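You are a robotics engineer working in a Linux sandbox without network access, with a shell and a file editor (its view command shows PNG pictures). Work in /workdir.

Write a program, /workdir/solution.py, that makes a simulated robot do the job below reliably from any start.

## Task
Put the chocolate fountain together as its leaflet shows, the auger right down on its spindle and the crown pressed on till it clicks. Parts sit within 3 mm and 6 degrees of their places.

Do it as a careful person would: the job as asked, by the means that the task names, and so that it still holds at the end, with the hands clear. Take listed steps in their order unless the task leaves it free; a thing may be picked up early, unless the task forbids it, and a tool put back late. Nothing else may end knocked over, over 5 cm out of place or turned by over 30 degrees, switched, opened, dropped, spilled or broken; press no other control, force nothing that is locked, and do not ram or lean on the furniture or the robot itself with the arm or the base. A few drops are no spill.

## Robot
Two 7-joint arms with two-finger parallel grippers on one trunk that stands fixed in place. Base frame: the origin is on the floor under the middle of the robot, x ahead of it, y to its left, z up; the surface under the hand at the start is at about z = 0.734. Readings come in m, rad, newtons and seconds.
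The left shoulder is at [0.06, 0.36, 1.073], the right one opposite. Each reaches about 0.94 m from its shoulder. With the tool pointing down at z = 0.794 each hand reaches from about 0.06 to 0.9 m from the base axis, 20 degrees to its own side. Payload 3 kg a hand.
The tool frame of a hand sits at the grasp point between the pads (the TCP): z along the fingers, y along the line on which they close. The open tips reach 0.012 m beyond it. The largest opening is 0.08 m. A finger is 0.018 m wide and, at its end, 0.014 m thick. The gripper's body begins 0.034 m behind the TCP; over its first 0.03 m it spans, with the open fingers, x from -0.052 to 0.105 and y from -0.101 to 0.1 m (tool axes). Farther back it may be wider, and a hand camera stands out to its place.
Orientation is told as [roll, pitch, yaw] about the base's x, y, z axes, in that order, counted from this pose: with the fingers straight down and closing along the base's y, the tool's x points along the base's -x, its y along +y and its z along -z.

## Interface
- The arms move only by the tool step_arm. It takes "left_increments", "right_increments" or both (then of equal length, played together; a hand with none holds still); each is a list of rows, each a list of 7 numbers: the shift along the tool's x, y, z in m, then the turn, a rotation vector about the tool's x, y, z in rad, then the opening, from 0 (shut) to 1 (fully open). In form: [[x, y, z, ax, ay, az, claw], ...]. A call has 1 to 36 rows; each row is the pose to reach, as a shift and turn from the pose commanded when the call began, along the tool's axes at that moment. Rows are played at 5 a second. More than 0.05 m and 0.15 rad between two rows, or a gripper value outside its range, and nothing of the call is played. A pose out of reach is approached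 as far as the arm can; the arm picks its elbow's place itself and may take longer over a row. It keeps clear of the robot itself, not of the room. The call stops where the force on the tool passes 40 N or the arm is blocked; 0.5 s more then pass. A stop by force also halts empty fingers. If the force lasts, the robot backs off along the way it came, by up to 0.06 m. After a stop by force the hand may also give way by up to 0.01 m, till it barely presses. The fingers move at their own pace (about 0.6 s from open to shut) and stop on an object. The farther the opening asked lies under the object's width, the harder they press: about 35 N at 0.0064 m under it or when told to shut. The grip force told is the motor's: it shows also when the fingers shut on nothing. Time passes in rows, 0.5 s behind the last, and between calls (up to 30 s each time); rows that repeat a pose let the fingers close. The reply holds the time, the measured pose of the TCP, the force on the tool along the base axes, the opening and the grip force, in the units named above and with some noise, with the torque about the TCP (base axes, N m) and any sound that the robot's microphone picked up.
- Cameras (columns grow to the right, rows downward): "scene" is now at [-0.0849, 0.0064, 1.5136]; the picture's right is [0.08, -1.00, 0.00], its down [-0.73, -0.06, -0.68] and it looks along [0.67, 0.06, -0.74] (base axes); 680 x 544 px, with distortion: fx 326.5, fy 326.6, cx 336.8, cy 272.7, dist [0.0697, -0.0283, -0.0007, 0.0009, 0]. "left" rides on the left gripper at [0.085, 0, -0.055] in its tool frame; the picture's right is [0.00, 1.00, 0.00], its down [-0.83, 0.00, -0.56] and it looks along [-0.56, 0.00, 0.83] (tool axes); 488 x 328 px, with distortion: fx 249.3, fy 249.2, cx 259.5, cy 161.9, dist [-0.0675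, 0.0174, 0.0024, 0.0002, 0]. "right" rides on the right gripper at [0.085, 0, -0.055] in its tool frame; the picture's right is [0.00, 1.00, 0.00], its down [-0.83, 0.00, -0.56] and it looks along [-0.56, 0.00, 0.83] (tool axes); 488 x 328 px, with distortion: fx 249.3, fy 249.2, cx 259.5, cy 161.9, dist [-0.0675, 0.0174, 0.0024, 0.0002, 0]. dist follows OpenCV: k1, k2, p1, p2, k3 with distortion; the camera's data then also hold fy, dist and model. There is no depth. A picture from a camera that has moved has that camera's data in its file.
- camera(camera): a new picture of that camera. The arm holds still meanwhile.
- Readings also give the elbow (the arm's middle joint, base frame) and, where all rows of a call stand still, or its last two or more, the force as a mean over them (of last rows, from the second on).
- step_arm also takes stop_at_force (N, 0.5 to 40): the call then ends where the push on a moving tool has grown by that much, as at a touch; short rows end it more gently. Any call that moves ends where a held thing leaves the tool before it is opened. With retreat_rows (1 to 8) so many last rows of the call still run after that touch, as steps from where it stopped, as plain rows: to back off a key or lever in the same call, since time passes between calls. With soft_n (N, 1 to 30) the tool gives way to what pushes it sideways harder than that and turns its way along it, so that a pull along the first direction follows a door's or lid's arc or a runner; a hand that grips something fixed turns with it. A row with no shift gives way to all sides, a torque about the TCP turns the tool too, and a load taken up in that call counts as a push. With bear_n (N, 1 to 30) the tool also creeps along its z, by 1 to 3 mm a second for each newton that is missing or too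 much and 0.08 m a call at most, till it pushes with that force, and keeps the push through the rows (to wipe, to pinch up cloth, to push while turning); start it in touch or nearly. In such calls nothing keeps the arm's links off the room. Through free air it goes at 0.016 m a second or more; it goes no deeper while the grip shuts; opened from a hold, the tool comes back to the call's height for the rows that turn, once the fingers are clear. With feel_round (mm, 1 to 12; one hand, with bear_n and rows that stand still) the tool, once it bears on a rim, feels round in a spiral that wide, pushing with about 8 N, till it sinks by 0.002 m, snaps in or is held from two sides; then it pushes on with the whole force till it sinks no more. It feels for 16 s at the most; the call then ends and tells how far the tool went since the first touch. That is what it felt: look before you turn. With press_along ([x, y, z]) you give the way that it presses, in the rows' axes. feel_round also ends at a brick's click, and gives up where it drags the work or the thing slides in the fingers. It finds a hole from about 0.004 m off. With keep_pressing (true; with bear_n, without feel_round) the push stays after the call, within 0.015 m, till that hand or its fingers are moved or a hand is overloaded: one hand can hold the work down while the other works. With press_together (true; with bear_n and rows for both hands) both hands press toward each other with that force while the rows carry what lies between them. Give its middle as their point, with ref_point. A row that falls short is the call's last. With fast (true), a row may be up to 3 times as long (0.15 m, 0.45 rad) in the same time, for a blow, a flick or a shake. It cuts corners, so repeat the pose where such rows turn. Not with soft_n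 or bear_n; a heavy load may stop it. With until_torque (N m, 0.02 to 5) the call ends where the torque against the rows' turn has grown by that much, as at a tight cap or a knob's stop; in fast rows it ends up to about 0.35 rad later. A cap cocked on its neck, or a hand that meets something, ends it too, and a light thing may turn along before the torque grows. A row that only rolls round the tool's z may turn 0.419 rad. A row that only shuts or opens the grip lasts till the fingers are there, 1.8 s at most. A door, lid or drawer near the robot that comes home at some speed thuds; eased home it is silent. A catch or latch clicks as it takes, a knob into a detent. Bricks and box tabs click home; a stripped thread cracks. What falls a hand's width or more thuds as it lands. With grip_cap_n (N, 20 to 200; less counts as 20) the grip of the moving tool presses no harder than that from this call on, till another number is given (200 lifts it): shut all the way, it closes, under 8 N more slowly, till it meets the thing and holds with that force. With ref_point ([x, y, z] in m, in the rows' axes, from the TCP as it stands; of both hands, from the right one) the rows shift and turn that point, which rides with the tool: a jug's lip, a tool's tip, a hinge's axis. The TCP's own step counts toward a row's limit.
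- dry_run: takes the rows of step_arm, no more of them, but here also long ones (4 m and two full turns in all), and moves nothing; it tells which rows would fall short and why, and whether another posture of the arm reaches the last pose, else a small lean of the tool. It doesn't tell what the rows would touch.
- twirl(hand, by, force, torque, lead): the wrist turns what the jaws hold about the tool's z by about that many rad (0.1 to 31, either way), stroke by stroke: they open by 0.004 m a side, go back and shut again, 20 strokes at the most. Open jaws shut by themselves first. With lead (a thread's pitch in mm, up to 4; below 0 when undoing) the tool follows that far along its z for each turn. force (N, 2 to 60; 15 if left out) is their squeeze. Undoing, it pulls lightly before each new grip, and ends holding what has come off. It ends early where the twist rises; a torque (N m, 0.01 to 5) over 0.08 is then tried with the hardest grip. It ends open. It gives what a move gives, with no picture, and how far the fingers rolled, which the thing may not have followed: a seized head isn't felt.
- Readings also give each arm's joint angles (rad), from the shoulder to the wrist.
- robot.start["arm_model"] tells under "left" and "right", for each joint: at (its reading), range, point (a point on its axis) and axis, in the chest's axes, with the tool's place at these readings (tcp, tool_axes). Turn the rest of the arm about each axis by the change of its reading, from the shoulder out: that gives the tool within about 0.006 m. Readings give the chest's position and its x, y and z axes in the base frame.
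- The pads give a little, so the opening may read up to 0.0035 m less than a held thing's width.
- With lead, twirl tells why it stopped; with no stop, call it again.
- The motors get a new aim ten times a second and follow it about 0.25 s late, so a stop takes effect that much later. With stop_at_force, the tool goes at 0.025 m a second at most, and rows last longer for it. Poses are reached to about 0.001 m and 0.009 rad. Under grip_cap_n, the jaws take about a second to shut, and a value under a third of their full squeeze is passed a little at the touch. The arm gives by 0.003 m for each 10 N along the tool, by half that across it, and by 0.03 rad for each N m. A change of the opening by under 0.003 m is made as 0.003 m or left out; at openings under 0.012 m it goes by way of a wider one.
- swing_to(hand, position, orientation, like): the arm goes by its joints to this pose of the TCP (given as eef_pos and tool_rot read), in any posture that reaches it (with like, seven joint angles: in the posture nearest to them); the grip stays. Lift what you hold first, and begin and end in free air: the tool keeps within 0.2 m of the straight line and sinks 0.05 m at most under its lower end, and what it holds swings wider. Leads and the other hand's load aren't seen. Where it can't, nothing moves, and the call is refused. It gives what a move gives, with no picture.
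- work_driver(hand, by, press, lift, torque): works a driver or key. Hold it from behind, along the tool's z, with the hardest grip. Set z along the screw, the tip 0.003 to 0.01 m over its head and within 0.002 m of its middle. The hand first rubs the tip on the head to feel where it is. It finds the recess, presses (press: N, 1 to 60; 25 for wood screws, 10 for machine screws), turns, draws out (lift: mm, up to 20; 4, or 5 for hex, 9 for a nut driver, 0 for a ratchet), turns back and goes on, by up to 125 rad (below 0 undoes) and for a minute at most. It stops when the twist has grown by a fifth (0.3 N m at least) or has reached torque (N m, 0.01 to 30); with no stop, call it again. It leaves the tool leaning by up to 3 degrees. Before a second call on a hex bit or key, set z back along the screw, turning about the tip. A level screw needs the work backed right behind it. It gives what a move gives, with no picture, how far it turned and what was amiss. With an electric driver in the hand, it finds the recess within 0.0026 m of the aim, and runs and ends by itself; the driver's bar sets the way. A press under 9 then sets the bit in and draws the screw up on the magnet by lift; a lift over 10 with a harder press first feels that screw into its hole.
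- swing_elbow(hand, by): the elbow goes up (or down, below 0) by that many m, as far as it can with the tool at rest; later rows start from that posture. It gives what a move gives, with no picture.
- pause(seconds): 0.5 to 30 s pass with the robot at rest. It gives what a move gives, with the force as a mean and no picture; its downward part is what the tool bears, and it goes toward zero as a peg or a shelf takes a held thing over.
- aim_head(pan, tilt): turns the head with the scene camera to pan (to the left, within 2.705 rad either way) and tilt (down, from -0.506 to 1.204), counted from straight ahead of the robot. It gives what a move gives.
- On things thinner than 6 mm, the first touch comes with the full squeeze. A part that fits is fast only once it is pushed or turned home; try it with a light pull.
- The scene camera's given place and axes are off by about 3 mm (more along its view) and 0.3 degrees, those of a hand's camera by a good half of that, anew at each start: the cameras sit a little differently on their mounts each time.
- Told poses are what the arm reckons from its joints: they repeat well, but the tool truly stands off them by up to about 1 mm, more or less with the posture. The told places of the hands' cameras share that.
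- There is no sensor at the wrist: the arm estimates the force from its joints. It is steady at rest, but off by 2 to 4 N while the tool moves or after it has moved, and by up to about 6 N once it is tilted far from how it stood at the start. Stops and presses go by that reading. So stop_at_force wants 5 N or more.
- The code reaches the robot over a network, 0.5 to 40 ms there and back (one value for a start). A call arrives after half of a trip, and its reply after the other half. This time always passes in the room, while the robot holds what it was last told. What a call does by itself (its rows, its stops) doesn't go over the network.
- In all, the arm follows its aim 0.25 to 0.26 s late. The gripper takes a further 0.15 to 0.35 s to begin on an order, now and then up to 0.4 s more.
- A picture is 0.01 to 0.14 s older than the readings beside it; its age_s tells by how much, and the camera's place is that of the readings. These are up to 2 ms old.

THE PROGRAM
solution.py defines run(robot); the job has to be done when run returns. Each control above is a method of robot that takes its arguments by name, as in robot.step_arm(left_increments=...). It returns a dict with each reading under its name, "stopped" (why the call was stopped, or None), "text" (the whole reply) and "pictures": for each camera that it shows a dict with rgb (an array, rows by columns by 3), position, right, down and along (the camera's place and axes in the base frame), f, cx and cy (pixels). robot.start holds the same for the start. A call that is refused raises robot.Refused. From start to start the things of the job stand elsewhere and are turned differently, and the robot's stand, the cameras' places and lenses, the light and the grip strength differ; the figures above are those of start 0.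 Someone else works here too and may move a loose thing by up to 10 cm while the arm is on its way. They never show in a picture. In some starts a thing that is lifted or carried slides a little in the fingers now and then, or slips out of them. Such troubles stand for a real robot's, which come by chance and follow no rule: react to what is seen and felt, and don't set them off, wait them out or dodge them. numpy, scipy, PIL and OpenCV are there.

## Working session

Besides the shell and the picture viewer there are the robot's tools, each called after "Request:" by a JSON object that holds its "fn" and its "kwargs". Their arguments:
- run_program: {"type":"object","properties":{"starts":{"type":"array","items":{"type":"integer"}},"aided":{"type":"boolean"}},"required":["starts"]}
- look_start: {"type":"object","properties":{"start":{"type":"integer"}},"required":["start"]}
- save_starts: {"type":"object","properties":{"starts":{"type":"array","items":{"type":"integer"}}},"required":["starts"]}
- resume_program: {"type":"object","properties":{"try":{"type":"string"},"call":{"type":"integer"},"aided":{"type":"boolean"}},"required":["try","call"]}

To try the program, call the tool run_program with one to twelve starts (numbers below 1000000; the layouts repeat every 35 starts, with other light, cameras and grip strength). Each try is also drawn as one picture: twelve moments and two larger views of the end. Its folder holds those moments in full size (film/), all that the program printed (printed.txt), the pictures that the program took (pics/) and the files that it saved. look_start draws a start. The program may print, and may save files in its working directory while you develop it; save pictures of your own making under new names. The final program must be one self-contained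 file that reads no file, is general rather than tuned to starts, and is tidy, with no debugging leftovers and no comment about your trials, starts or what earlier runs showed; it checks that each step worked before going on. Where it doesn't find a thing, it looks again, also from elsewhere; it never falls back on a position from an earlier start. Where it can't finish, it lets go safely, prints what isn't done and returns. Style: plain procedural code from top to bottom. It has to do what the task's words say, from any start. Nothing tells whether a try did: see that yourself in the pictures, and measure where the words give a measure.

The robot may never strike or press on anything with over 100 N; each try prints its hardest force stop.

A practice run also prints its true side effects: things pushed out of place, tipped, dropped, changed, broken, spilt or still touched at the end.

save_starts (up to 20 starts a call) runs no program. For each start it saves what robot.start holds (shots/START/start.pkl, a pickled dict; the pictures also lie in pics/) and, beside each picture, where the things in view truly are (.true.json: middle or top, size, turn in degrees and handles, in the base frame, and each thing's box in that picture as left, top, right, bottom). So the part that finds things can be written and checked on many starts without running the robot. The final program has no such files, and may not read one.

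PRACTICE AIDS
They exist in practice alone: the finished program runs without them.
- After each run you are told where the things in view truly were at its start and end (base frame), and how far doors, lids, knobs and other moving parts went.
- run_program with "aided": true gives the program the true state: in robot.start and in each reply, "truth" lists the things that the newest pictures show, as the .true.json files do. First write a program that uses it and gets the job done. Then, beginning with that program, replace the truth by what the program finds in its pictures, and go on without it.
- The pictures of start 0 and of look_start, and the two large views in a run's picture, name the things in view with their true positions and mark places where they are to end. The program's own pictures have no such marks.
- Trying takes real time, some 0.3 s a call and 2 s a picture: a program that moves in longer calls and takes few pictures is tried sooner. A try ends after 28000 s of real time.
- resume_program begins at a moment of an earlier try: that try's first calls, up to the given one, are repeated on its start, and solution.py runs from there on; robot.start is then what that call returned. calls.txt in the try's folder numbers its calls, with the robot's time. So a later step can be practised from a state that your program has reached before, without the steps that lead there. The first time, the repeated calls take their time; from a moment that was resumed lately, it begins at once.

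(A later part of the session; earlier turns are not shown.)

```bash
cd /workdir && sed -n 125,175p src/b_move.py; cat src/c_see.py
```

```text
def shoulder(w, hand):
    return w["chest"] + w["arms"][hand]["point"][0]


def first_guess(w, hand, positions, frames):
    """The rest posture, with shoulder and wrist turned toward each pose."""
    model = w["arms"][hand]
    joints = np.tile(REST_JOINTS, (len(positions), 1))
    outward = positions - shoulder(w, hand)
    joints[:, 0] = np.arctan2(outward[:, 1], outward[:, 0]) * np.sign(model["axis"][0][2])
    _, axes, _, now = arm_frames(w, hand, joints)
    gap = np.swapaxes(now, 1, 2) @ frames
    twist = np.arctan2(gap[:, 1, 0] - gap[:, 0, 1], gap[:, 0, 0] + gap[:, 1, 1])
    middle = np.mean(model["range"][6])
    twist = twist * np.sign(axes[0, 6] @ now[0, :, 2])
    joints[:, 6] = (twist - middle + np.pi) % (2 * np.pi) - np.pi + middle
    return joints


def solve_arm(w, hand, positions, frames, joints=None, rounds=40):
    """Elbow-up postures for many tool poses, and how awkward each is (inf: out of reach)."""
    low, high = np.transpose(w["arms"][hand]["range"])
    low = np.where(np.arange(7) == 3, 0.5, low)
    if joints is None:
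        joints = first_guess(w, hand, positions, frames)
    for k in range(rounds):
        points, axes, tcp, now = arm_frames(w, hand, joints)
        spin = Rotation.from_matrix(frames @ np.swapaxes(now, 1, 2)).as_rotvec()
        error = np.hstack([positions - tcp, 0.3 * spin])
        rates = np.concatenate([np.cross(axes, tcp[:, None] - points), 0.3 * axes], 2)
        inverse = rates @ np.linalg.inv(np.swapaxes(rates, 1, 2) @ rates + 2e-4 * np.eye(6))
        relax = -joints * [0, 0, 0.3, 0, 0.05, 0, 0] * (k < rounds - 4)
        rest = error - np.einsum("nji,nj->ni", rates, relax)
        step = relax + np.einsum("nji,ni->nj", inverse, rest)
        step /= np.maximum(1, np.abs(step).max(1, keepdims=True) / 0.25)
        joints = np.clip(joints + step, low, high)
    room = np.minimum(joints - low, high - joints)
    awkward = (np.maximum(0, 0.4 - room) ** 2).sum(1) * 8 + 0.3 * (joints[:, [2, 4]] ** 2).sum(1)
    to_other_hand = np.linalg.norm((points[:, 4] - PARK[other_hand(hand)])[:, :2], axis=1)
    awkward += 40 * np.maximum(0, 0.28 - to_other_hand)
    reached = (np.linalg.norm(error, axis=1) < 2 * MM) & (room.min(1) > 0.06)
    return joints, np.where(reached, awkward, np.inf)


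def hand_points(gap, spacing):
    """Points on the hand's surface in the tool frame."""
    points = []
    outlines = [([(x0, z0), (x1, z0), (x1, z1), (x0, z1)], half)
                for x0, x1, half, z0, z1 in HAND_BOXES]
    for corners, half in outlines + [(CAMERA_CORNERS, 14)]:
        for y in np.linspace(-half, half, 2 * int(half / 30) + 3):

# ---------------------------------------------------------------- pictures and outlines

def edge_field(image):
    """Twice the angle of each edge's normal, as a vector that is about 1 long on the crest of
    any clear edge, however bright or dull the picture is."""
    across, down = (np.atleast_3d(cv2.Scharr(image, -1, *way)) for way in ((1, 0), (0, 1)))
    power = (across ** 2 + down ** 2).sum(2)
    crest = cv2.GaussianBlur(cv2.dilate(power, np.ones((7, 7), np.uint8)), (0, 0), 1.0)
    grain = 12 * float(np.percentile(power[::4, ::4], 35)) + 1e-9
    field = np.dstack([(across ** 2 - down ** 2).sum(2), (2 * across * down).sum(2)])
    return field / (crest + grain)[..., None]


def make_view(picture):
    """An undistorted, enlarged picture with its camera, its edges and its edges of colour."""
    lens = np.array([[picture["f"], 0, picture["cx"]], [0, picture["fy"], picture["cy"]],
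                     [0, 0, 1]])
    zoomed = np.diag([ZOOM, ZOOM, 1]) @ lens
    size = tuple(ZOOM * n for n in picture["rgb"].shape[1::-1])
    maps = cv2.initUndistortRectifyMap(lens, np.array(picture["dist"]), None, zoomed, size,
                                       cv2.CV_32FC1)
    rgb = cv2.remap(picture["rgb"].astype(np.float32), *maps, cv2.INTER_CUBIC,
                    borderMode=cv2.BORDER_REPLICATE)
    rgb = cv2.GaussianBlur(rgb, (0, 0), 0.6 * ZOOM)
    warmth = cv2.GaussianBlur(np.log((rgb[..., 0] + 40) / (rgb[..., 2] + 40)), (0, 0), 0.7 * ZOOM)
    edges = edge_field(rgb)
    axes = np.array([picture[key] for key in ("right", "down", "along")])
    return dict(rgb=rgb, edges=edges, tints=0.4 * edges + 0.8 * edge_field(warmth),
                eye=np.array(picture["position"]), matrix=zoomed @ axes,
                free=np.ones(size[::-1], np.float32))


def project(view, points):
    matrix = np.column_stack([view["matrix"], -view["matrix"] @ view["eye"]])
    pixels = cv2.perspectiveTransform(np.asarray(points, np.float32).reshape(1, -1, 3), matrix)
    return pixels.reshape(*points.shape[:-1], 2)


def sample(view, layer, points):
    """The layer's values where (rows of) points show; 0 outside the picture."""
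    pixels = project(view, points).reshape(-1, points.shape[-2], 2)
    values = cv2.remap(view[layer], pixels, None, cv2.INTER_LINEAR)
    return values.reshape(points.shape[:-1] + view[layer].shape[2:])


def expected_edges(view, points, tangents, weights):
    """What the edge field holds at points that lie on edges along these tangents, weighted."""
    u, v = unit(project(view, points + 0.5 * MM * tangents) - project(view, points)).T
    return (np.column_stack([v * v - u * u, -2 * u * v]) * weights[:, None]).astype(np.float32)


def agreement(view, layer, rows, expected):
    """How well each row of points lies on the edges expected."""
    return sample(view, layer, rows).reshape(len(rows), -1) @ expected.ravel()


def climb(score, spread, count=400, rounds=9):
    """The parameters within about `spread` of zero that score best, and their score."""
    chance = np.random.default_rng(0)
    spread = np.array(spread, float)
    tried = np.vstack([0 * spread, chance.uniform(-1, 1, (4 * count, len(spread))) * spread])
    for _ in range(rounds):
        scores = score(tried)
        best = tried[np.argsort(-scores)[:count // 16]]
        steps = chance.normal(size=(count, len(best))) @ (best - best.mean(0)) / len(best) ** 0.5
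        starts = best[(chance.random(count) ** 2 * len(best)).astype(int)]
        tried = np.vstack([best, starts + steps * chance.random((count, 1))])
    return best[0], float(scores.max())


def along_lines(corners, count):
    """Points and tangents on the middle stretches of a chain of straight edges."""
    points = np.linspace(corners[:-1], corners[1:], count + 4, axis=-2)[..., 2:-2, :]
    tangents = np.broadcast_to(unit(np.diff(corners, axis=0))[..., None, :], points.shape)
    return points.reshape(-1, 3), tangents.reshape(-1, 3)


def in_tool_frame(view):
    """A hand's view as seen from its tool, where whatever the hand holds stays put."""
    position, frame = view["tool"]
    return dict(view, eye=(view["eye"] - position) @ frame, matrix=view["matrix"] @ frame)


def mount_error(views):
    """How far a hand's camera sits from its told place, by where it sees the open pads."""
    edges = (np.array(PAD_EDGES) * MM + [0, FULL_GAP / 2, 0])
    points, tangents = np.hstack([along_lines(edges * [1, side, 1], 7) for side in (-1, 1)])
    expected = expected_edges(views[0], points, tangents, np.ones(len(points)) / len(points))

    def score(errors):
        seen = (points - errors[:, None, :3]) @ turn(errors[:, 3:] * unit(views[0]["eye"]))
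        return np.mean([agreement(view, "edges", seen, expected) for view in views], 0)

    error, match = climb(score, [7 * MM, 6 * MM, 7 * MM, 0.01], 800)
    return error[:3] * (match > 0.5)


def mask_fingers(view, gap):
    position, frame = view["tool"]
    for side in (-1, 1):
        for piece in FINGER_PIECES:
            corners = [(x, side * (gap / MM / 2 + y), z) for y, z in piece for x in (-11, 11)]
            pixels = project(view, position + np.array(corners) * MM @ frame.T)
            cv2.fillConvexPoly(view["free"], cv2.convexHull(pixels.astype(np.int32)), 0)


def hidden_by(name, pose, points, eye):
    """Which of the points a thing hides from the eye."""
    frame = axis_frame(pose[1])
    start, ray = (points - pose[0]) @ frame / MM, unit(eye - points) @ frame
    r, z = np.array(PROFILES[name], float)[:, :2].T
    wider, higher = np.diff(r), np.diff(z) + 1e-3
    at_start = r[:-1] + (start[:, 2:] - z[:-1]) * wider / higher
    growth = ray[:, 2:] * wider / higher
    a = (ray[:, :2] ** 2).sum(1)[:, None] - growth ** 2
    b = (ray[:, :2] * start[:, :2]).sum(1)[:, None] - at_start * growth
    c = (start[:, :2] ** 2).sum(1)[:, None] - at_start ** 2
    with np.errstate(invalid="ignore", divide="ignore"):
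        far = (-b + np.multiply.outer([-1, 1], np.sqrt(b * b - a * c))) / a
        share = (start[:, 2:] + far * ray[:, 2:] - z[:-1]) / higher
        return ((far > 1.0) & (share >= 0) & (share <= 1)).any((0, 2))


def outline(name, pose, eye, spacing=3.0):
    """Points (from the foot), tangents and weights of the rims and silhouettes that the eye sees.

    The weights add up to 1, or to less where a long thing is seen from its end.
    """
    frame = axis_frame(pose[1])
    x, y, height = (eye - pose[0]) @ frame / MM
    profile = np.array(PROFILES[name], float)
    marks = [(r, z, a, 0, 0, weight) for r, z, weight in profile[profile[:, 2] > 0]
             for a in np.linspace(0, 2 * np.pi, int(25 * r ** 0.5 / spacing), endpoint=False)]
    for first, second in zip(profile[:-1, :2], profile[1:, :2]):
        wider, higher = second - first
        reach = first[0] * higher + (height - first[1]) * wider
        if abs(reach) < abs(higher) * np.hypot(x, y):
            angle = np.arccos(reach / higher / np.hypot(x, y))
            count = int(np.hypot(wider, higher) / spacing + 0.7)
            marks += [(*(first + (k + 0.5) / count * (second - first)),
                       np.arctan2(y, x) + side * angle, wider, higher, 1)
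                      for k in range(count) for side in (-1, 1)]
    r, z, angle, wider, higher, weights = np.array(marks).T[..., None]
    outward = np.hstack([np.cos(angle), np.sin(angle), 0 * angle]) @ frame.T
    points = (r * outward + z * pose[1]) * MM
    rays = unit(eye - pose[0] - points)
    tangents = unit(np.where(higher == 0, np.cross(outward, pose[1]),
                             wider * outward + higher * pose[1]))
    weights = weights[:, 0] * np.linalg.norm(np.cross(rays, tangents), axis=1)
    weights *= np.where(higher[:, 0] == 0, np.clip(3 * np.abs(rays @ pose[1]), 0.3, 1), 1)
    seen = ~hidden_by(name, pose, pose[0] + points, eye)
    whole = max(weights[seen].sum(), 1.8 * np.ptp(profile[:, 1]) / spacing)
    return points[seen], tangents[seen], weights[seen] / whole


def visible_outline(view, name, pose, others):
    """The outline without what fingers, other things or the picture's frame hide."""
    points, tangents, weights = outline(name, pose, view["eye"])
    places = pose[0] + points
    weights = weights * sample(view, "free", places)
    weights[(places - view["eye"]) @ view["matrix"][2] < 0.02] = 0
    for other, place in others.items():
        if other != name and weights.any():
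            weights[hidden_by(other, place, places, view["eye"])] = 0
    seen = weights > 0
    return points[seen], expected_edges(view, places, tangents, weights)[seen], weights.sum()


def layer_for(name):
    return "tints" if name == "auger" else "edges"


def fit(views, name, pose, others, shift, tilt=(0, 0, 0), pivot=0.0, axes=np.eye(3), count=240,
        least=0.05):
    """The pose near the given one that matches the views best, and how well it does (0 to 1).

    shift (mm) and tilt (degrees) bound the search along and about the three axes; the thing
    tilts about the point `pivot` up its own axis. The match suffers where the views together
    show less than the share `least` of an outline.
    """
    bounds = np.concatenate([np.multiply(shift, MM), np.radians(tilt)])
    for spread in (bounds, np.minimum(bounds, [1.5 * MM] * 3 + [0.02] * 3)):
        outlines = [(view, *visible_outline(view, name, pose, others)) for view in views]
        total = sum(share for *_, share in outlines)
        if total < 0.05:
            return pose, 0.0
        lever = pivot * pose[1]

        def score(changes):
            middles = pose[0] + lever + changes[:, None, :3] @ axes
            turned = turn(-changes[:, 3:] @ axes)
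            match = sum(agreement(view, layer_for(name), middles + (points - lever) @ turned, edges)
                        for view, points, edges, share in outlines if share)
            return match / max(total, least) - 0.015 * ((changes / (bounds + 1e-9)) ** 2).sum(1)

        change, match = climb(score, spread, count, 7)
        axis = turn(change[3:] @ axes) @ pose[1]
        pose = (pose[0] + lever + change[:3] @ axes - pivot * axis, axis)
    return pose, match


def fit_fallen(views, name, pose, others, least=0.05):
    """A wide and thorough fit, since shadow and highlights resemble a lying part's outline."""
    return fit(views, name, pose, others, (2, 22, 30), (3, 1, 0), half_height(name),
               axis_frame(pose[1]).T, 4000, least)


def best_of(found):
    return max(found, key=lambda pose_and_match: pose_and_match[1])


def fountain_heights(w):
    """The height of the fountain's top as it stands, for each mm out from its axis."""
    heights = np.full(400, w["table"])
    for name in ["base"] + w["done"]:
        r, z = along_polygon(np.array(PROFILES[name])[:, :2], 0.5).T
        np.maximum.at(heights, r.astype(int), w["things"][name][0][2] + z * MM)
    return heights


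def resting_feet(w, name, axis, places, ground):
    """The part's foot with its middle over each place: on the free table, or on a given ground."""
    skin, lever = surface_points(name, axis), half_height(name) * axis
    feet = (places - lever) * [1, 1, 0] + (w["table"] - skin[:, 2].min()) * UP
    if ground is None:
        return feet[room_round(w, name, feet + lever) > 10 * MM]
    offsets = (feet - w["things"]["base"][0]) @ [1, 1j, 0]
    near = np.abs(offsets + lever @ [1, 1j, 0]) < 0.09 + half_height(name) / 2
    radii = np.abs(offsets[near, None] + skin[::3] @ [1, 1j, 0]) / MM
    heights = (ground[radii.astype(int)] - skin[::3, 2]).max(1)
    return np.column_stack([feet[near, :2], heights])


def likely_poses(w, views, name, axes, middle, radius, step, ground):
    """The poses that match best on a coarse grid round a place, with these axes."""
    blur = 1.2 if len(axes) == 1 else 2.2
    soft = [dict(view, soft=cv2.GaussianBlur(view[layer_for(name)], (0, 0), blur)
                 * view["free"][..., None]) for view in views]
    tile = np.mgrid[-20:20, -20:20, :1].reshape(3, -1).T * step
    count = int(np.ceil(radius / (40 * step) - 0.5))
    corners = np.mgrid[-count:count + 1, -count:count + 1, :1].reshape(3, -1).T * 40 * step
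    peaks = []
    for corner in corners[np.linalg.norm(corners, axis=1) < radius + 20 * step]:
        for axis in axes:
            feet = resting_feet(w, name, axis, middle + corner + tile, ground)
            if len(feet):
                match, seen, foot = 0, 1.0, np.median(feet, 0)
                for view in soft:
                    points, tangents, weights = outline(name, (foot, axis), view["eye"], 6.0)
                    rows = np.float32(feet)[:, None] + np.float32(points)
                    edges = expected_edges(view, foot + points, tangents, weights)
                    match = match + agreement(view, "soft", rows, edges)
                    seen = seen + sample(view, "free", rows[:, ::9]).mean(1)
                peaks.append((np.max(match / seen), (feet[np.argmax(match / seen)], axis)))
    peaks.sort(key=lambda peak: -peak[0])
    return [pose for _, pose in peaks[:8 + min(len(axes) // 3, 32)]]


def search(w, views, name, axes, middle, radius, step=3 * MM, ground=None):
    """The likeliest pose of a thing round a place, with one of these axes, and its match."""
    things, half, least = w["things"], half_height(name), min(0.75 * len(views), 1.5)
    slack = 14 if name in TALL and len(axes) > 1 else 4
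    shift, tilt = (slack, slack, 8), (10, 10, 10)
    if ground is None:
        shift, tilt = (slack, slack, 0), (0, 0, 5)
    found = [((middle, UP), 0.0)]
    for pose in likely_poses(w, views, name, axes, middle, radius, step, ground):
        found.append(fit(views, name, pose, things, shift, tilt, half, count=24 * slack,
                         least=least))
    if name in TALL and len(axes) > 1:
        found.append(fit_fallen(views, name, best_of(found)[0], things, least))
    return best_of(found)


def find_leaflet(w, view):
    """The middle of the front foot of the card behind the base, and the way that it leans."""
    top = CARD_SLOPE * np.array([np.sin(CARD_LEAN), 0, np.cos(CARD_LEAN)])
    side = np.array([0, CARD_WIDTH / 2, 0])
    points, tangents = along_lines(np.array([side, side + top, top - side, -side, side]), 20)
    weights = np.ones(len(points)) / len(points)
    view = dict(view, soft=cv2.GaussianBlur(view["edges"], (0, 0), 1.0))
    behind = np.mgrid[20:100, -55:55, :1].reshape(3, -1).T * 4 * MM
    peaks = []
    for frame in turn(np.outer(np.radians(np.arange(-75, 75, 1.5)), UP)):
        feet, corners = w["things"]["base"][0] + behind @ frame.T, points @ frame.T
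        edges = expected_edges(view, feet.mean(0) + corners, tangents @ frame.T, weights)
        match = agreement(view, "soft", feet[:, None] + corners, edges)
        peaks.append(((feet[match.argmax()], frame[:, 0]), match.max()))
    return best_of(peaks)[0]


def against_table(w, view, spots):
    """The view's colours as logs of their ratio to the bare table's among the spots, or None."""
    bare = (room_round(w, None, spots) > 0.03) & (sample(view, "free", spots) > 0.9)
    if bare.sum() < 50:
        return None
    return np.log(np.maximum(view["rgb"], 5) / np.median(sample(view, "rgb", spots[bare]) + 1, 0))


def stress_cream(w, view):
    """The view, with edges counting less for the auger where nothing has its creamy colour."""
    ratio = against_table(w, view, w["table spots"])
    if ratio is None:
        return view
    red, green, blue = cv2.split(cv2.GaussianBlur(ratio, (0, 0), 1.5))
    cream = np.clip((red - blue) / 0.08, 0, 1) * np.clip(green / 0.2 + 1.5, 0, 1)
    cream = cv2.dilate(cv2.erode(cream, np.ones((3, 3))), np.ones((25, 25)))
    return dict(view, tints=view["tints"] * (0.5 + 0.5 * cream[..., None]))


def find_table_spots(w, views):
    """Spots that are surely on the table: between the things that stand on it, and well inside
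    stretches that several views show in the colour that it has there."""
    card, back = w["leaflet"]
    places = np.array([card] + [foot for foot, _ in w["things"].values()])
    between = np.random.default_rng(0).dirichlet([0.2] * len(places), 2000) @ places
    between[:, 2] = w["table"]
    grid = w["things"]["base"][0] + np.mgrid[-90:90, -90:90, :1].T[0] * 5 * MM
    votes = np.zeros(grid.shape[:2])
    for view in views:
        ratio = against_table(w, view, between)
        if ratio is not None:
            plain = (np.abs(ratio.mean(2)) < 0.3) & (np.ptp(ratio, axis=2) < 0.1)
            votes += sample(dict(view, vote=np.where(plain, 1, -0.4) * view["free"]), "vote", grid)
    margin = cv2.distanceTransform(np.uint8(np.pad(votes, 1) > 1.5), cv2.DIST_L2, 5) * 5 * MM
    nearby = (np.linalg.norm(grid - grid[90, 90], axis=2) < 0.38) & ((grid - card) @ back < 0)
    return np.vstack([between, grid[nearby & (margin[1:-1, 1:-1] > 0.06)]])
```

```bash
cd /workdir && cat src/d_look.py src/e_task.py
```

```text
# ---------------------------------------------------------------- looking for things

def look(robot, w, camera):
    """A new view. The first few of each hand, while it is wide open, calibrate its camera."""
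    view = make_view(robot.camera(camera=camera)["pictures"][camera])
    if camera in HANDS:
        gap = w["reading"][camera + "_finger_gap"]
        view["tool"] = tool_pose(w, camera)
        if gap > FULL_GAP - 0.3 * MM and len(w["pad views"][camera]) < 3:
            w["pad views"][camera].append(in_tool_frame(view))
            w["mount"][camera] = mount_error(w["pad views"][camera])
        view["eye"] = view["eye"] + view["tool"][1] @ w["mount"][camera]
        mask_fingers(view, gap)
    return view


def make_room_for(robot, w, hand):
    return park(robot, w, other_hand(hand)) and rise(robot, w, hand)


def look_down_at(robot, w, target, distance, earlier):
    """A hand's view of a place from above, from elsewhere than the earlier ones; in a list."""
    yaws, leans = np.meshgrid(np.radians(np.arange(0, 360, 20)), np.radians([-20, -10, 0, 10, 20]))
    frames = tool_frame(yaws.ravel(), leans.ravel())
    sight = frames @ CLEAR_SIGHT
    places = target - distance * sight - frames @ CAMERA_PLACE
    places[:, 2] = np.maximum(places[:, 2], w["table"] + TRAVEL_HEIGHT)
    cost = 4 * sight[:, 2]
    for view in earlier:
        apart = np.linalg.norm(places + frames @ CAMERA_PLACE - view["eye"], axis=1)
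        cost = cost + 10 * np.maximum(0, 0.2 - apart)
    choices = []
    for hand in HANDS:
        joints, awkward = solve_arm(w, hand, places, frames)
        effort = 0.1 * np.abs(joints - w["reading"][hand + "_joint angles"]).sum(1)
        total = cost + awkward + effort + crowding(w, hand, joints, FULL_GAP, [])
        choices.append((total.min(), hand, total.argmin(), joints[total.argmin()]))
    total, hand, best, joints = min(choices)
    if np.isfinite(total) and make_room_for(robot, w, hand):
        if swing(robot, w, hand, places[best], frames[best], joints):
            return [look(robot, w, hand)]
    return []


def anchored(w, view):
    """The view, shifted so that it has the base where the other views have it."""
    base = w["things"]["base"]
    seen, match = fit([view], "base", base, w["things"], (8, 8, 0), least=0.4)
    return dict(view, eye=view["eye"] + (base[0] - seen[0]) * (match > SEEN_FAR))


def find_base(robot, w):
    """Looks for the base with the head, turning it aside if need be. Gives the view."""
    pan, tilt = w["reading"]["head pan, tilt"]
    for aside in (0, 0.3, -0.3, 0.7, -0.7):
        if aside:
            note(w, robot.aim_head(pan=pan + aside, tilt=tilt))
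        view = look(robot, w, "scene")
        pose, match = search(w, [view], "base", [UP], WORK_AREA, 0.45, 4 * MM)
        if match > SEEN_FAR:
            w["things"]["base"] = pose
            return view
    return None


def goes_on(name):
    return "base" if name == "column" else "column"


def fit_on_tower(w, views, name):
    """The best match for the part anywhere between its seat and the rim that it may catch on."""
    foot = w["things"][goes_on(name)][0]
    heights = np.arange(FITS[name]["seat"], min(FITS[name]["entry"], FITS[name]["seat"] + 45) + 4, 6)
    return best_of(fit(views, name, (at_height(foot, w["table"] + height * MM), UP), w["things"],
                       (2, 2, 4), count=96) for height in heights)


def find(w, views, name, middle, radius):
    """Matches for a part, best first: standing, in its stand, on the tower, or fallen somewhere.

    It has to match better among the tower's many rims, and in one of the many fallen poses.
    """
    found = [search(w, views, name, [UP], middle, radius)]
    if name == "auger":
        stand, match = search(w, views, "stand", [UP], middle, radius)
        if match > SEEN_CLOSE:
            w["things"]["stand"] = stand
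        foot = w["things"].get("stand", stand)[0] + STAND_FLOOR * UP
        found.append(fit(views, name, (foot, UP), w["things"], (3, 3, 0), least=0.6))
    if name == ORDER[len(w["done"])]:
        pose, match = fit_on_tower(w, views, name)
        found.append((pose, match - 0.08))
    if best_of(found)[1] < SEEN_SURELY:
        pose, match = search(w, views, name, all_axes(FALLEN_TILTS[name], 6), middle, radius)
        found.append((pose, match - 0.03))
    if best_of(found)[1] < SEEN_SURELY:
        pose, match = search(w, views, name, all_axes(range(0, 181, 15), 15), middle, radius,
                             4 * MM, fountain_heights(w))
        found.append((pose, match - 0.06))
    return sorted(found, key=lambda pose_and_match: -pose_and_match[1])


def look_again(robot, w, target, distance, views):
    """The views so far and one more of the place."""
    return views + [stress_cream(w, anchored(w, view))
                    for view in look_down_at(robot, w, target, distance, views)]


def follow_base(w, views):
    """Notes where the base stands, with all that is on it, in case it has been moved."""
    before = w["things"]["base"][0]
    pose, match = search(dict(w, things={}), views, "base", [UP], before, 0.12)
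    if match > SEEN_CLOSE and np.linalg.norm(pose[0] - before) > 4 * MM:
        for name in ["base"] + w["done"]:
            w["things"][name] = (w["things"][name][0] + pose[0] - before, UP)


def locate(robot, w, name):
    """Looks for a part where it was last, then round the base, and checks what it finds with a
    closer view from elsewhere. True if the part was found."""
    base = w["things"]["base"][0]
    last = at_height(w["things"].pop(name, (base, UP))[0], w["table"])
    side = np.cross(UP, w["leaflet"][1])
    checked = [(None, SEEN_AGAIN)]
    for middle in [last] + [base + aside * side for aside in (0.2, -0.2, 0, 0.42, -0.42)]:
        views = look_again(robot, w, middle, 0.45, look_again(robot, w, middle, 0.45, []))
        if not views:
            continue
        follow_base(w, views)
        for pose, match in find(w, views, name, middle, 0.3)[:2]:
            if match > SEEN_FAINTLY and best_of(checked)[1] < SEEN_FAR:
                place = pose[0] + half_height(name) * pose[1]
                closer = look_again(robot, w, place, 0.35, views)
                pose, match = find(w, closer, name, place, 0.03)[0]
                alone = fit(closer[-1:], name, pose, w["things"], (3, 3, 0), least=0.25)[1]
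                checked.append((pose, min(match, alone)))
        if best_of(checked)[1] > SEEN_FAR:
            break
    if best_of(checked)[0]:
        w["things"][name] = best_of(checked)[0]
    return name in w["things"]


def survey(robot, w):
    """Finds the base, the table's height, the leaflet and the parts. False without a base."""
    for hand in HANDS:
        park(robot, w, hand)
    scene = find_base(robot, w)
    if scene is None:
        return False
    base = w["things"]["base"]
    w["leaflet"] = find_leaflet(w, scene)
    views = [scene]
    for aside in (0.19, 0, -0.19):
        views += look_down_at(robot, w, base[0] + aside * np.cross(UP, w["leaflet"][1]), 0.5, views)
    base = best_of(search(dict(w, table=TABLE_GUESS + higher * MM), views[-3:], "base", [UP], base[0],
                          0.03, 2 * MM) for higher in range(-24, 25, 4))[0]
    base = w["things"]["base"] = fit(views[-3:], "base", base, {}, (2, 2, 5))[0]
    w["table"] = base[0][2]
    views = [anchored(w, view) for view in views]
    w["leaflet"] = find_leaflet(w, views[0])
    for name in ("large tier", "small tier", "column", "stand", "crown"):
        pose, match = search(w, views, name, [UP], base[0], 0.42)
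        if match > SEEN_FAR:
            w["things"][name] = pose
            if name == "stand":
                w["things"]["auger"] = (pose[0] + STAND_FLOOR * UP, UP)
    w["table spots"] = find_table_spots(w, views)
    for name in ORDER:
        if name not in w["things"]:
            locate(robot, w, name)
    return True


# ---------------------------------------------------------------- handling a part

def holds(w, hand):
    return abs(w["reading"][hand + "_finger_gap"] - w["held gap"]) < 4.5 * MM


def held_pose(w, hand):
    position, frame = tool_pose(w, hand)
    return position + frame @ w["held"][0], frame @ w["held"][1]


def held_height(w, hand):
    """The height of the held part's foot over the table, in mm."""
    return (held_pose(w, hand)[0][2] - w["table"]) / MM


def jaw_axes(w, hand):
    """Rows: the level directions across and along the line on which the jaws close, and up."""
    along = unit(tool_pose(w, hand)[1][:, 1] * [1, 1, 0])
    return np.array([np.cross(along, UP), along, UP])


def correct_table(w, name):
    """Takes the table's height from a part that stands on it and was seen from close by."""
    change = w["things"][name][0][2] - w["table"]
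    if name != "auger" and is_upright(w["things"][name]) and abs(change) < 5 * MM:
        w["table"] += change
        for other, pose in w["things"].items():
            w["things"][other] = (pose[0] + change * UP * (other != name), pose[1])


def come_over(robot, w, plan, place, frame):
    """Brings the plan's hand high over a place, in the plan's posture."""
    hand, high = plan["hand"], at_height(place, w["table"] + TRAVEL_HEIGHT)
    return make_room_for(robot, w, hand) and swing(robot, w, hand, high, frame, plan["joints"])


def reach_for(robot, w, name, plan):
    """Brings the open fingers round the part, checking on the way that it is still there."""
    hand, half, things = plan["hand"], half_height(name), w["things"]
    place, frame = grip_pose(w, things[name], *plan["hold"])
    free = come_over(robot, w, plan, place, frame) and move_to(robot, w, hand, place + 0.06 * UP)
    views, tilt = [], [4 * (abs(things[name][1][2]) < 0.95)] * 3
    for shift, enough in ((7, 7, 5), SEEN_CLOSE), ((3, 3, 3), SEEN_AGAIN if any(tilt) else SEEN_CLOSE):
        if free:
            views.append(look(robot, w, hand))
            pose, match = fit(views[-1:], name, things[name], things, shift, tilt, half)
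            if any(tilt) and len(views) == 1:
                pose, match = best_of([(pose, match), fit_fallen(views, name, pose, things, 0.5)])
            if match < enough:
                return False
            things[name] = fit(views, name, pose, things, (2, 2, 2), tilt, half)[0]
            place, frame = grip_pose(w, things[name], *plan["hold"])
            above = at_height(place, tool_pose(w, hand)[0][2])
            w["opening"][hand] = w["open gap"] / FULL_GAP
            move_to(robot, w, hand, above, frame if any(tilt) else None)
            free = feel_along(robot, w, hand, place - tool_pose(w, hand)[0], 5 * MM, 8)
    if not free:
        w["failed postures"].append(plan["joints"])
    return free


def take(robot, w, name, plan):
    """Grips the part as planned and notes how it sits in the hand. True if it is held."""
    hand, (grip, _, lean) = plan["hand"], plan["hold"]
    w["open gap"] = open_gap(grip)
    if not reach_for(robot, w, name, plan):
        return False
    correct_table(w, name)
    (position, frame), (foot, axis) = tool_pose(w, hand), w["things"][name]
    w["held"] = ((foot - position) @ frame * [1, 0, 1], unit(axis @ frame * [1, 0, 1]))
    w["held at"], w["held gap"] = grip_height(grip, lean), grip[1] * MM
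    set_gap(robot, w, hand, 0)
    return holds(w, hand)


def let_go(robot, w, hand, name):
    """Opens the fingers and draws them up from the part."""
    if w["opening"][hand] == 0:
        w["things"][name] = held_pose(w, hand)
        set_gap(robot, w, hand, w["open gap"])
    move_to(robot, w, hand, tool_pose(w, hand)[0] + 0.05 * UP, step=0.015)
    set_gap(robot, w, hand, FULL_GAP)


def look_at_held(robot, w, hand, name):
    """Measures how the part sits in the fingers, where it may have slid. Gives the view."""
    view = look(robot, w, hand)
    before, pivot, axes = held_pose(w, hand), w["held at"], jaw_axes(w, hand)
    pose, best = fit([view], name, before, w["things"], (1.5, 1, 0), (0.5, 1, 0), pivot, axes)
    for shift, tilt, enough in (((6, 1, 16), 8, 1), ((12, 1, 30), 35, SEEN_CLOSE)):
        if best < enough:
            slid, match = fit([view], name, before, w["things"], shift, (0.5, tilt, 0), pivot,
                              axes, 640)
            if match > best + 0.04:
                pose, best = slid, match
    position, frame = view["tool"]
    w["held"] = ((pose[0] - position) @ frame, pose[1] @ frame)
    w["things"][name] = pose
    return view


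def sits_well(w, hand, name):
    """Whether the part is held about upright and about where it was gripped."""
    slid = w["held"][0] + w["held at"] * w["held"][1] - PAD * UP
    upright = held_pose(w, hand)[1][2] > np.cos(np.radians(12))
    return holds(w, hand) and upright and np.linalg.norm(slid) < 17 * MM


def hold_at(robot, w, hand, foot):
    """Moves the held part's foot to a place nearby, and rights the part if it leans."""
    frame, axis = tool_pose(w, hand)[1], held_pose(w, hand)[1]
    if axis[2] < np.cos(np.radians(1.5)):
        frame = righting(axis) @ frame
    return move_to(robot, w, hand, foot - frame @ w["held"][0], frame, 0.01)


def lift_to(robot, w, hand, height):
    """Raises the held part straight up till its foot is at least this high (mm)."""
    missing = (height - held_height(w, hand)) * MM
    return missing < 2 * MM or move_to(robot, w, hand, tool_pose(w, hand)[0] + missing * UP, step=0.016)


def lower_to(robot, w, hand, height, step):
    """Lowers the held part till its foot is at this height (mm). False if it met something."""
    drop = (held_height(w, hand) - height) * MM
    return drop < 0.5 * MM or feel_along(robot, w, hand, -drop * UP, step * MM)


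def set_down(robot, w, hand, name, place, frame):
    """Sets the held part down at a place; a tall part is righted when it is nearly there."""
    def resting():
        skin = frame @ w["held"][0] + surface_points(name, frame @ w["held"][1])
        return place - at_height(PAD * frame[:, 2], skin[:, 2].min())

    hover = 0.045 if name == "auger" else 0.012
    if not carry(robot, w, hand, name, resting() + (hover + 0.015) * UP, frame):
        place = at_height(place, w["table"])
    elif name in TALL and held_pose(w, hand)[1][2] > 0.7:
        for _ in range(2):
            if holds(w, hand):
                look_at_held(robot, w, hand, name)
                hold_at(robot, w, hand, place + hover * UP)
    for short, step in ((6 * MM, 5 * MM), (-2 * MM, 2 * MM)):
        here, frame = tool_pose(w, hand)
        drop = max(here[2] - resting()[2] - short, MM)
        if not (holds(w, hand) and feel_along(robot, w, hand, -drop * UP, step)):
            return


def set_aside(robot, w, name):
    """Moves a part that has fallen over or is hard to get at. False if no hand can take it."""
    plan = plan_standing_up(w, name)
    if plan is None and name in TALL and abs(w["things"][name][1][2]) < 0.9:
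        plan = plan_laying_free(w, name)
    if plan:
        if take(robot, w, name, plan):
            set_down(robot, w, plan["hand"], name, plan["place"], plan["put"])
        let_go(robot, w, plan["hand"], name)
    return plan is not None


def push_free(robot, w, name):
    """Pushes a part a little way over the table with shut fingers. False if there is no way to."""
    plan = plan_push(w, name)
    if plan:
        hand, (start, end) = plan["hand"], plan["ends"]
        if come_over(robot, w, plan, start, plan["frame"]):
            set_gap(robot, w, hand, 0)
            if move_to(robot, w, hand, start + 0.05 * UP):
                if feel_along(robot, w, hand, -0.05 * UP, 4 * MM, 8):
                    feel_along(robot, w, hand, end - start, 3 * MM, 10)
                    move_to(robot, w, hand, start, step=0.01)
            rise(robot, w, hand)
            set_gap(robot, w, hand, FULL_GAP)
    return plan is not None


def clear_the_way(robot, w, name):
    """Sets aside a later part that stands close to this one. False if there is none."""
    foot, axis = w["things"][name]
    skin = foot + surface_points(name, axis)
    for other in ORDER[ORDER.index(name) + 1:]:
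        if other in w["things"] and distance_to(other, w["things"][other], skin).min() < 0.04:
            if set_aside(robot, w, other):
                locate(robot, w, other)
                return True
    return False


def bring_within_reach(robot, w, name):
    """Sets a part aside early if the tower would later bar the way to it."""
    for _ in range(3):
        if name not in w["things"] or plan_fitting(when_due(w, name), name):
            return
        if not (set_aside(robot, w, name) and locate(robot, w, name)):
            return


# ---------------------------------------------------------------- putting a part on

def see_tower(w, view, name):
    """Measures what the held part goes on to in the same view. False if it isn't there."""
    target = goes_on(name)
    others = {other: pose for other, pose in w["things"].items() if other != target}
    shape = "column's neck" if "tier" in name else target
    pose, match = fit([view], shape, w["things"][target], others, (4, 4, 0))
    if match > 0.2:
        w["things"][target] = pose
    return match > 0.2


def line_up(robot, w, hand, name, nudge):
    """Holds the part upright and just over its place, by sight. True if it is there."""
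    look_at_held(robot, w, hand, name)
    hover = FITS[name]["hover"]
    place = at_height(w["things"][goes_on(name)][0], w["table"] + hover * MM)
    if not (sits_well(w, hand, name) and lift_to(robot, w, hand, hover)
            and hold_at(robot, w, hand, place)):
        return False
    w["things"][name] = held_pose(w, hand)
    view = look(robot, w, hand) if name == "auger" else look_at_held(robot, w, hand, name)
    if not see_tower(w, view, name):
        return False
    shift = (w["things"][goes_on(name)][0] - held_pose(w, hand)[0]) * [1, 1, 0]
    shift += np.multiply(nudge, MM) @ jaw_axes(w, hand)[:2]
    return move_to(robot, w, hand, tool_pose(w, hand)[0] + shift) and holds(w, hand)


def slide_on(robot, w, hand, name):
    """Lowers the part, slowly where it meets a rim and its seat. True if it got past the rim."""
    entry, seat = FITS[name]["entry"], FITS[name]["seat"]
    last_stretch = seat + (13 if name == "auger" else 5)
    for height, step in ((entry + 4, 5), (entry - 5, 2), (last_stretch, 5), (seat - 2, 2)):
        if not lower_to(robot, w, hand, height, step):
            break
    if name == "column" and holds(w, hand):
        look_at_held(robot, w, hand, name)
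    return holds(w, hand) and held_height(w, hand) < last_stretch + 1


def turn_till_it_drops(robot, w, hand):
    """Turns the auger by a sixth of a turn and back, bearing lightly, till it is on its spindle."""
    position, frame = tool_pose(w, hand)
    frames = turn(np.outer(np.arange(-4, 5) * 0.3, UP)) @ frame
    awkward = solve_arm(w, hand, position + PAD * (frame - frames)[:, :, 2], frames,
                        np.tile(w["reading"][hand + "_joint angles"], (9, 1)))[1]
    first = np.argmin([awkward[k:k + 5].sum() + 0.01 * abs(k - 2) for k in range(5)])
    for way in [-1] * (4 - first) + [1] * 4 + [-1] * 4:
        if held_height(w, hand) < FITS["auger"]["seat"] + 2 or not holds(w, hand):
            break
        play(robot, w, hand, np.zeros((8, 3)), np.outer(np.arange(1, 9) / 8 * 0.3 * way, UP), bear_n=4,
             press_along=(-UP @ tool_pose(w, hand)[1]).tolist(), ref_point=[0, 0, PAD])


def put_on(robot, w, name, plan):
    """Brings the held part to its seat; where that fails, back to where it was taken."""
    hand, frame, over = plan["hand"], plan["put"], FITS[name]["over"]
    origin = w["things"][name][0], tool_pose(w, hand)[1]
    inward = shoulder(w, hand) - w["things"]["base"][0]
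    beside = np.copysign(0.035, inward @ frame[:, 1]) * frame[:, 1] * (name == "auger")
    lifted = name not in TALL or lift_to(robot, w, hand, over)
    for nudge in NUDGES:
        place = w["things"]["base"][0] + over * MM * UP + beside - frame @ w["held"][0]
        if not (lifted and carry(robot, w, hand, name, place, frame)
                and line_up(robot, w, hand, name, nudge)):
            break
        if slide_on(robot, w, hand, name):
            if name == "auger":
                turn_till_it_drops(robot, w, hand)
            return True
        lifted = holds(w, hand) and lift_to(robot, w, hand, over)
        frame = tool_pose(w, hand)[1]
    if holds(w, hand):
        w["failed postures"].append(np.array(w["reading"][hand + "_joint angles"]))
        set_down(robot, w, hand, name, *origin)
    return False


def is_on(w, name):
    foot = w["things"][name][0]
    return on_tower(w, foot) and abs(foot[2] - seat_of(w, name)[2]) < 4 * MM


def seen_on(robot, w, hand, name):
    """Whether the hand that has just let go sees the part down on its seat."""
    view = look(robot, w, hand)
    w["things"][name], match = fit_on_tower(w, [view], name)
    return match > SEEN_SURELY and is_on(w, name)


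def assemble(robot, w, name):
    """Gets a part on to the fountain, finding it anew whenever something goes amiss."""
    w["failed postures"], stuck = [], 0
    if name not in w["things"] and not locate(robot, w, name):
        return False
    for _ in range(ATTEMPTS):
        plan = plan_fitting(w, name)
        if plan:
            placed = take(robot, w, name, plan) and put_on(robot, w, name, plan)
            let_go(robot, w, plan["hand"], name)
            if placed and seen_on(robot, w, plan["hand"], name):
                return True
        elif not (set_aside(robot, w, name) or push_free(robot, w, name)
                  or clear_the_way(robot, w, name)):
            stuck += 1
        if stuck == 3 or not locate(robot, w, name):
            return False
        if is_on(w, name):
            return True
    return False


def press_crown(robot, w):
    """Presses on the crown's rim with both fingertips. True once it has clicked."""
    plan = plan_fitting(w, "crown")
    if "snap" in w["heard"] or plan is None:
        return "snap" in w["heard"]
    hand, frame = plan["hand"], grip_pose(w, w["things"]["crown"], *plan["hold"])[1]
    place = w["things"]["crown"][0] + 27 * MM * UP - 12 * MM * frame[:, 2]
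    if come_over(robot, w, plan, place, frame):
        set_gap(robot, w, hand, 44 * MM)
        for force in (28, 38):
            if "snap" not in w["heard"] and move_to(robot, w, hand, place, step=0.015):
                feel_along(robot, w, hand, -24 * MM * UP, 1 * MM, force)
        let_go(robot, w, hand, "crown")
    return "snap" in w["heard"]


def run(robot):
    start = robot.start
    w = {"reading": start, "heard": "", "opening": dict.fromkeys(HANDS, 1.0),
         "arms": start["arm_model"], "chest": np.array(start["chest position"]),
         "pad views": {hand: [] for hand in HANDS}, "mount": dict.fromkeys(HANDS, np.zeros(3)),
         "table": TABLE_GUESS, "things": {}, "leaflet": None, "failed postures": [], "done": [],
         "held": None, "held at": 0.0, "held gap": np.inf, "open gap": FULL_GAP}
    if survey(robot, w):
        for name in ORDER[1:]:
            bring_within_reach(robot, w, name)
        for name in ORDER:
            if not assemble(robot, w, name):
                break
            w["done"].append(name)
    missing = [name for name in ORDER if name not in w["done"]]
    clicked = not missing and press_crown(robot, w)
    for hand in HANDS:
        park(robot, w, hand)
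    if missing:
        print("Not done: these parts are not on the fountain:", ", ".join(missing))
    elif not clicked:
        print("Not done: the crown has not clicked home.")
    else:
        print("The fountain is put together.")
```

```bash
cd /workdir && cat dev/ed.py dev/mk.sh dev/w6.py && grep -n "PARK" src_v1/*.py | head -3
```

```text
import re
def sub(f,a,b):
    f='/workdir/src/'+f+'.py' if '/' not in f else f
    s=open(f).read(); assert s.count(a)==1,(f,a,s.count(a)); open(f,'w').write(s.replace(a,b))
def redef(f,name,text):
    f='/workdir/src/'+f+'.py'
    s=open(f).read(); a=s.index('def '+name+'('); m=re.search(r'\n\n\n(?=\S)',s[a:]); b=a+m.start()+1 if m else len(s)
    open(f,'w').write(s[:a]+(text.strip('\n')+'\n'+s[b:] if text.strip() else s[b:].lstrip('\n')))
#!/bin/sh
cd /workdir && cat src/*.py dev/wrap.py dev/trace.py "$@" > solution.py && python3 -m py_compile solution.py && wc -l solution.py
from load import *
W=pickle.load(open('dev/worlds.pkl','rb'))
for h in HANDS:
    j,c=solve_arm(W[0],h,PARK[h][None],POINTING_DOWN[None]); print(j,c)
    P=PARK[h]+hand_points(.08,20)@POINTING_DOWN.T; print(sorted(round(distance_to_leaflet(w,P).min()/MM) for w in W.values())[:6])
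for s,w in W.items():
    w['failed postures']=[]; o=''
    for n in ORDER:
        p=plan_fitting(when_due(w,n),n)
        if not p: o+=f' {n}:NONE'; continue
        P=arm_frames(w,p['hand'],p['joints'][None])[0]; d=np.linalg.norm((P[0,4]-PARK[other_hand(p['hand'])])[:2])
        if p['cost']>1.3 or d<.3: o+=f" {n}:{p['hand'][0]} c{p['cost']:.1f} d{d:.2f}"
    if o: print(s,o)
src_v1/a_head.py:92:PARK = {"left": np.array([0.36, 0.46, 1.15]), "right": np.array([0.36, -0.40, 1.15])}
src_v1/b_move.py:97:    if np.linalg.norm(tool_pose(w, hand)[0] - PARK[hand]) < 0.02:
src_v1/b_move.py:99:    joints = solve_arm(w, hand, PARK[hand][None], POINTING_DOWN[None])[0][0]
```

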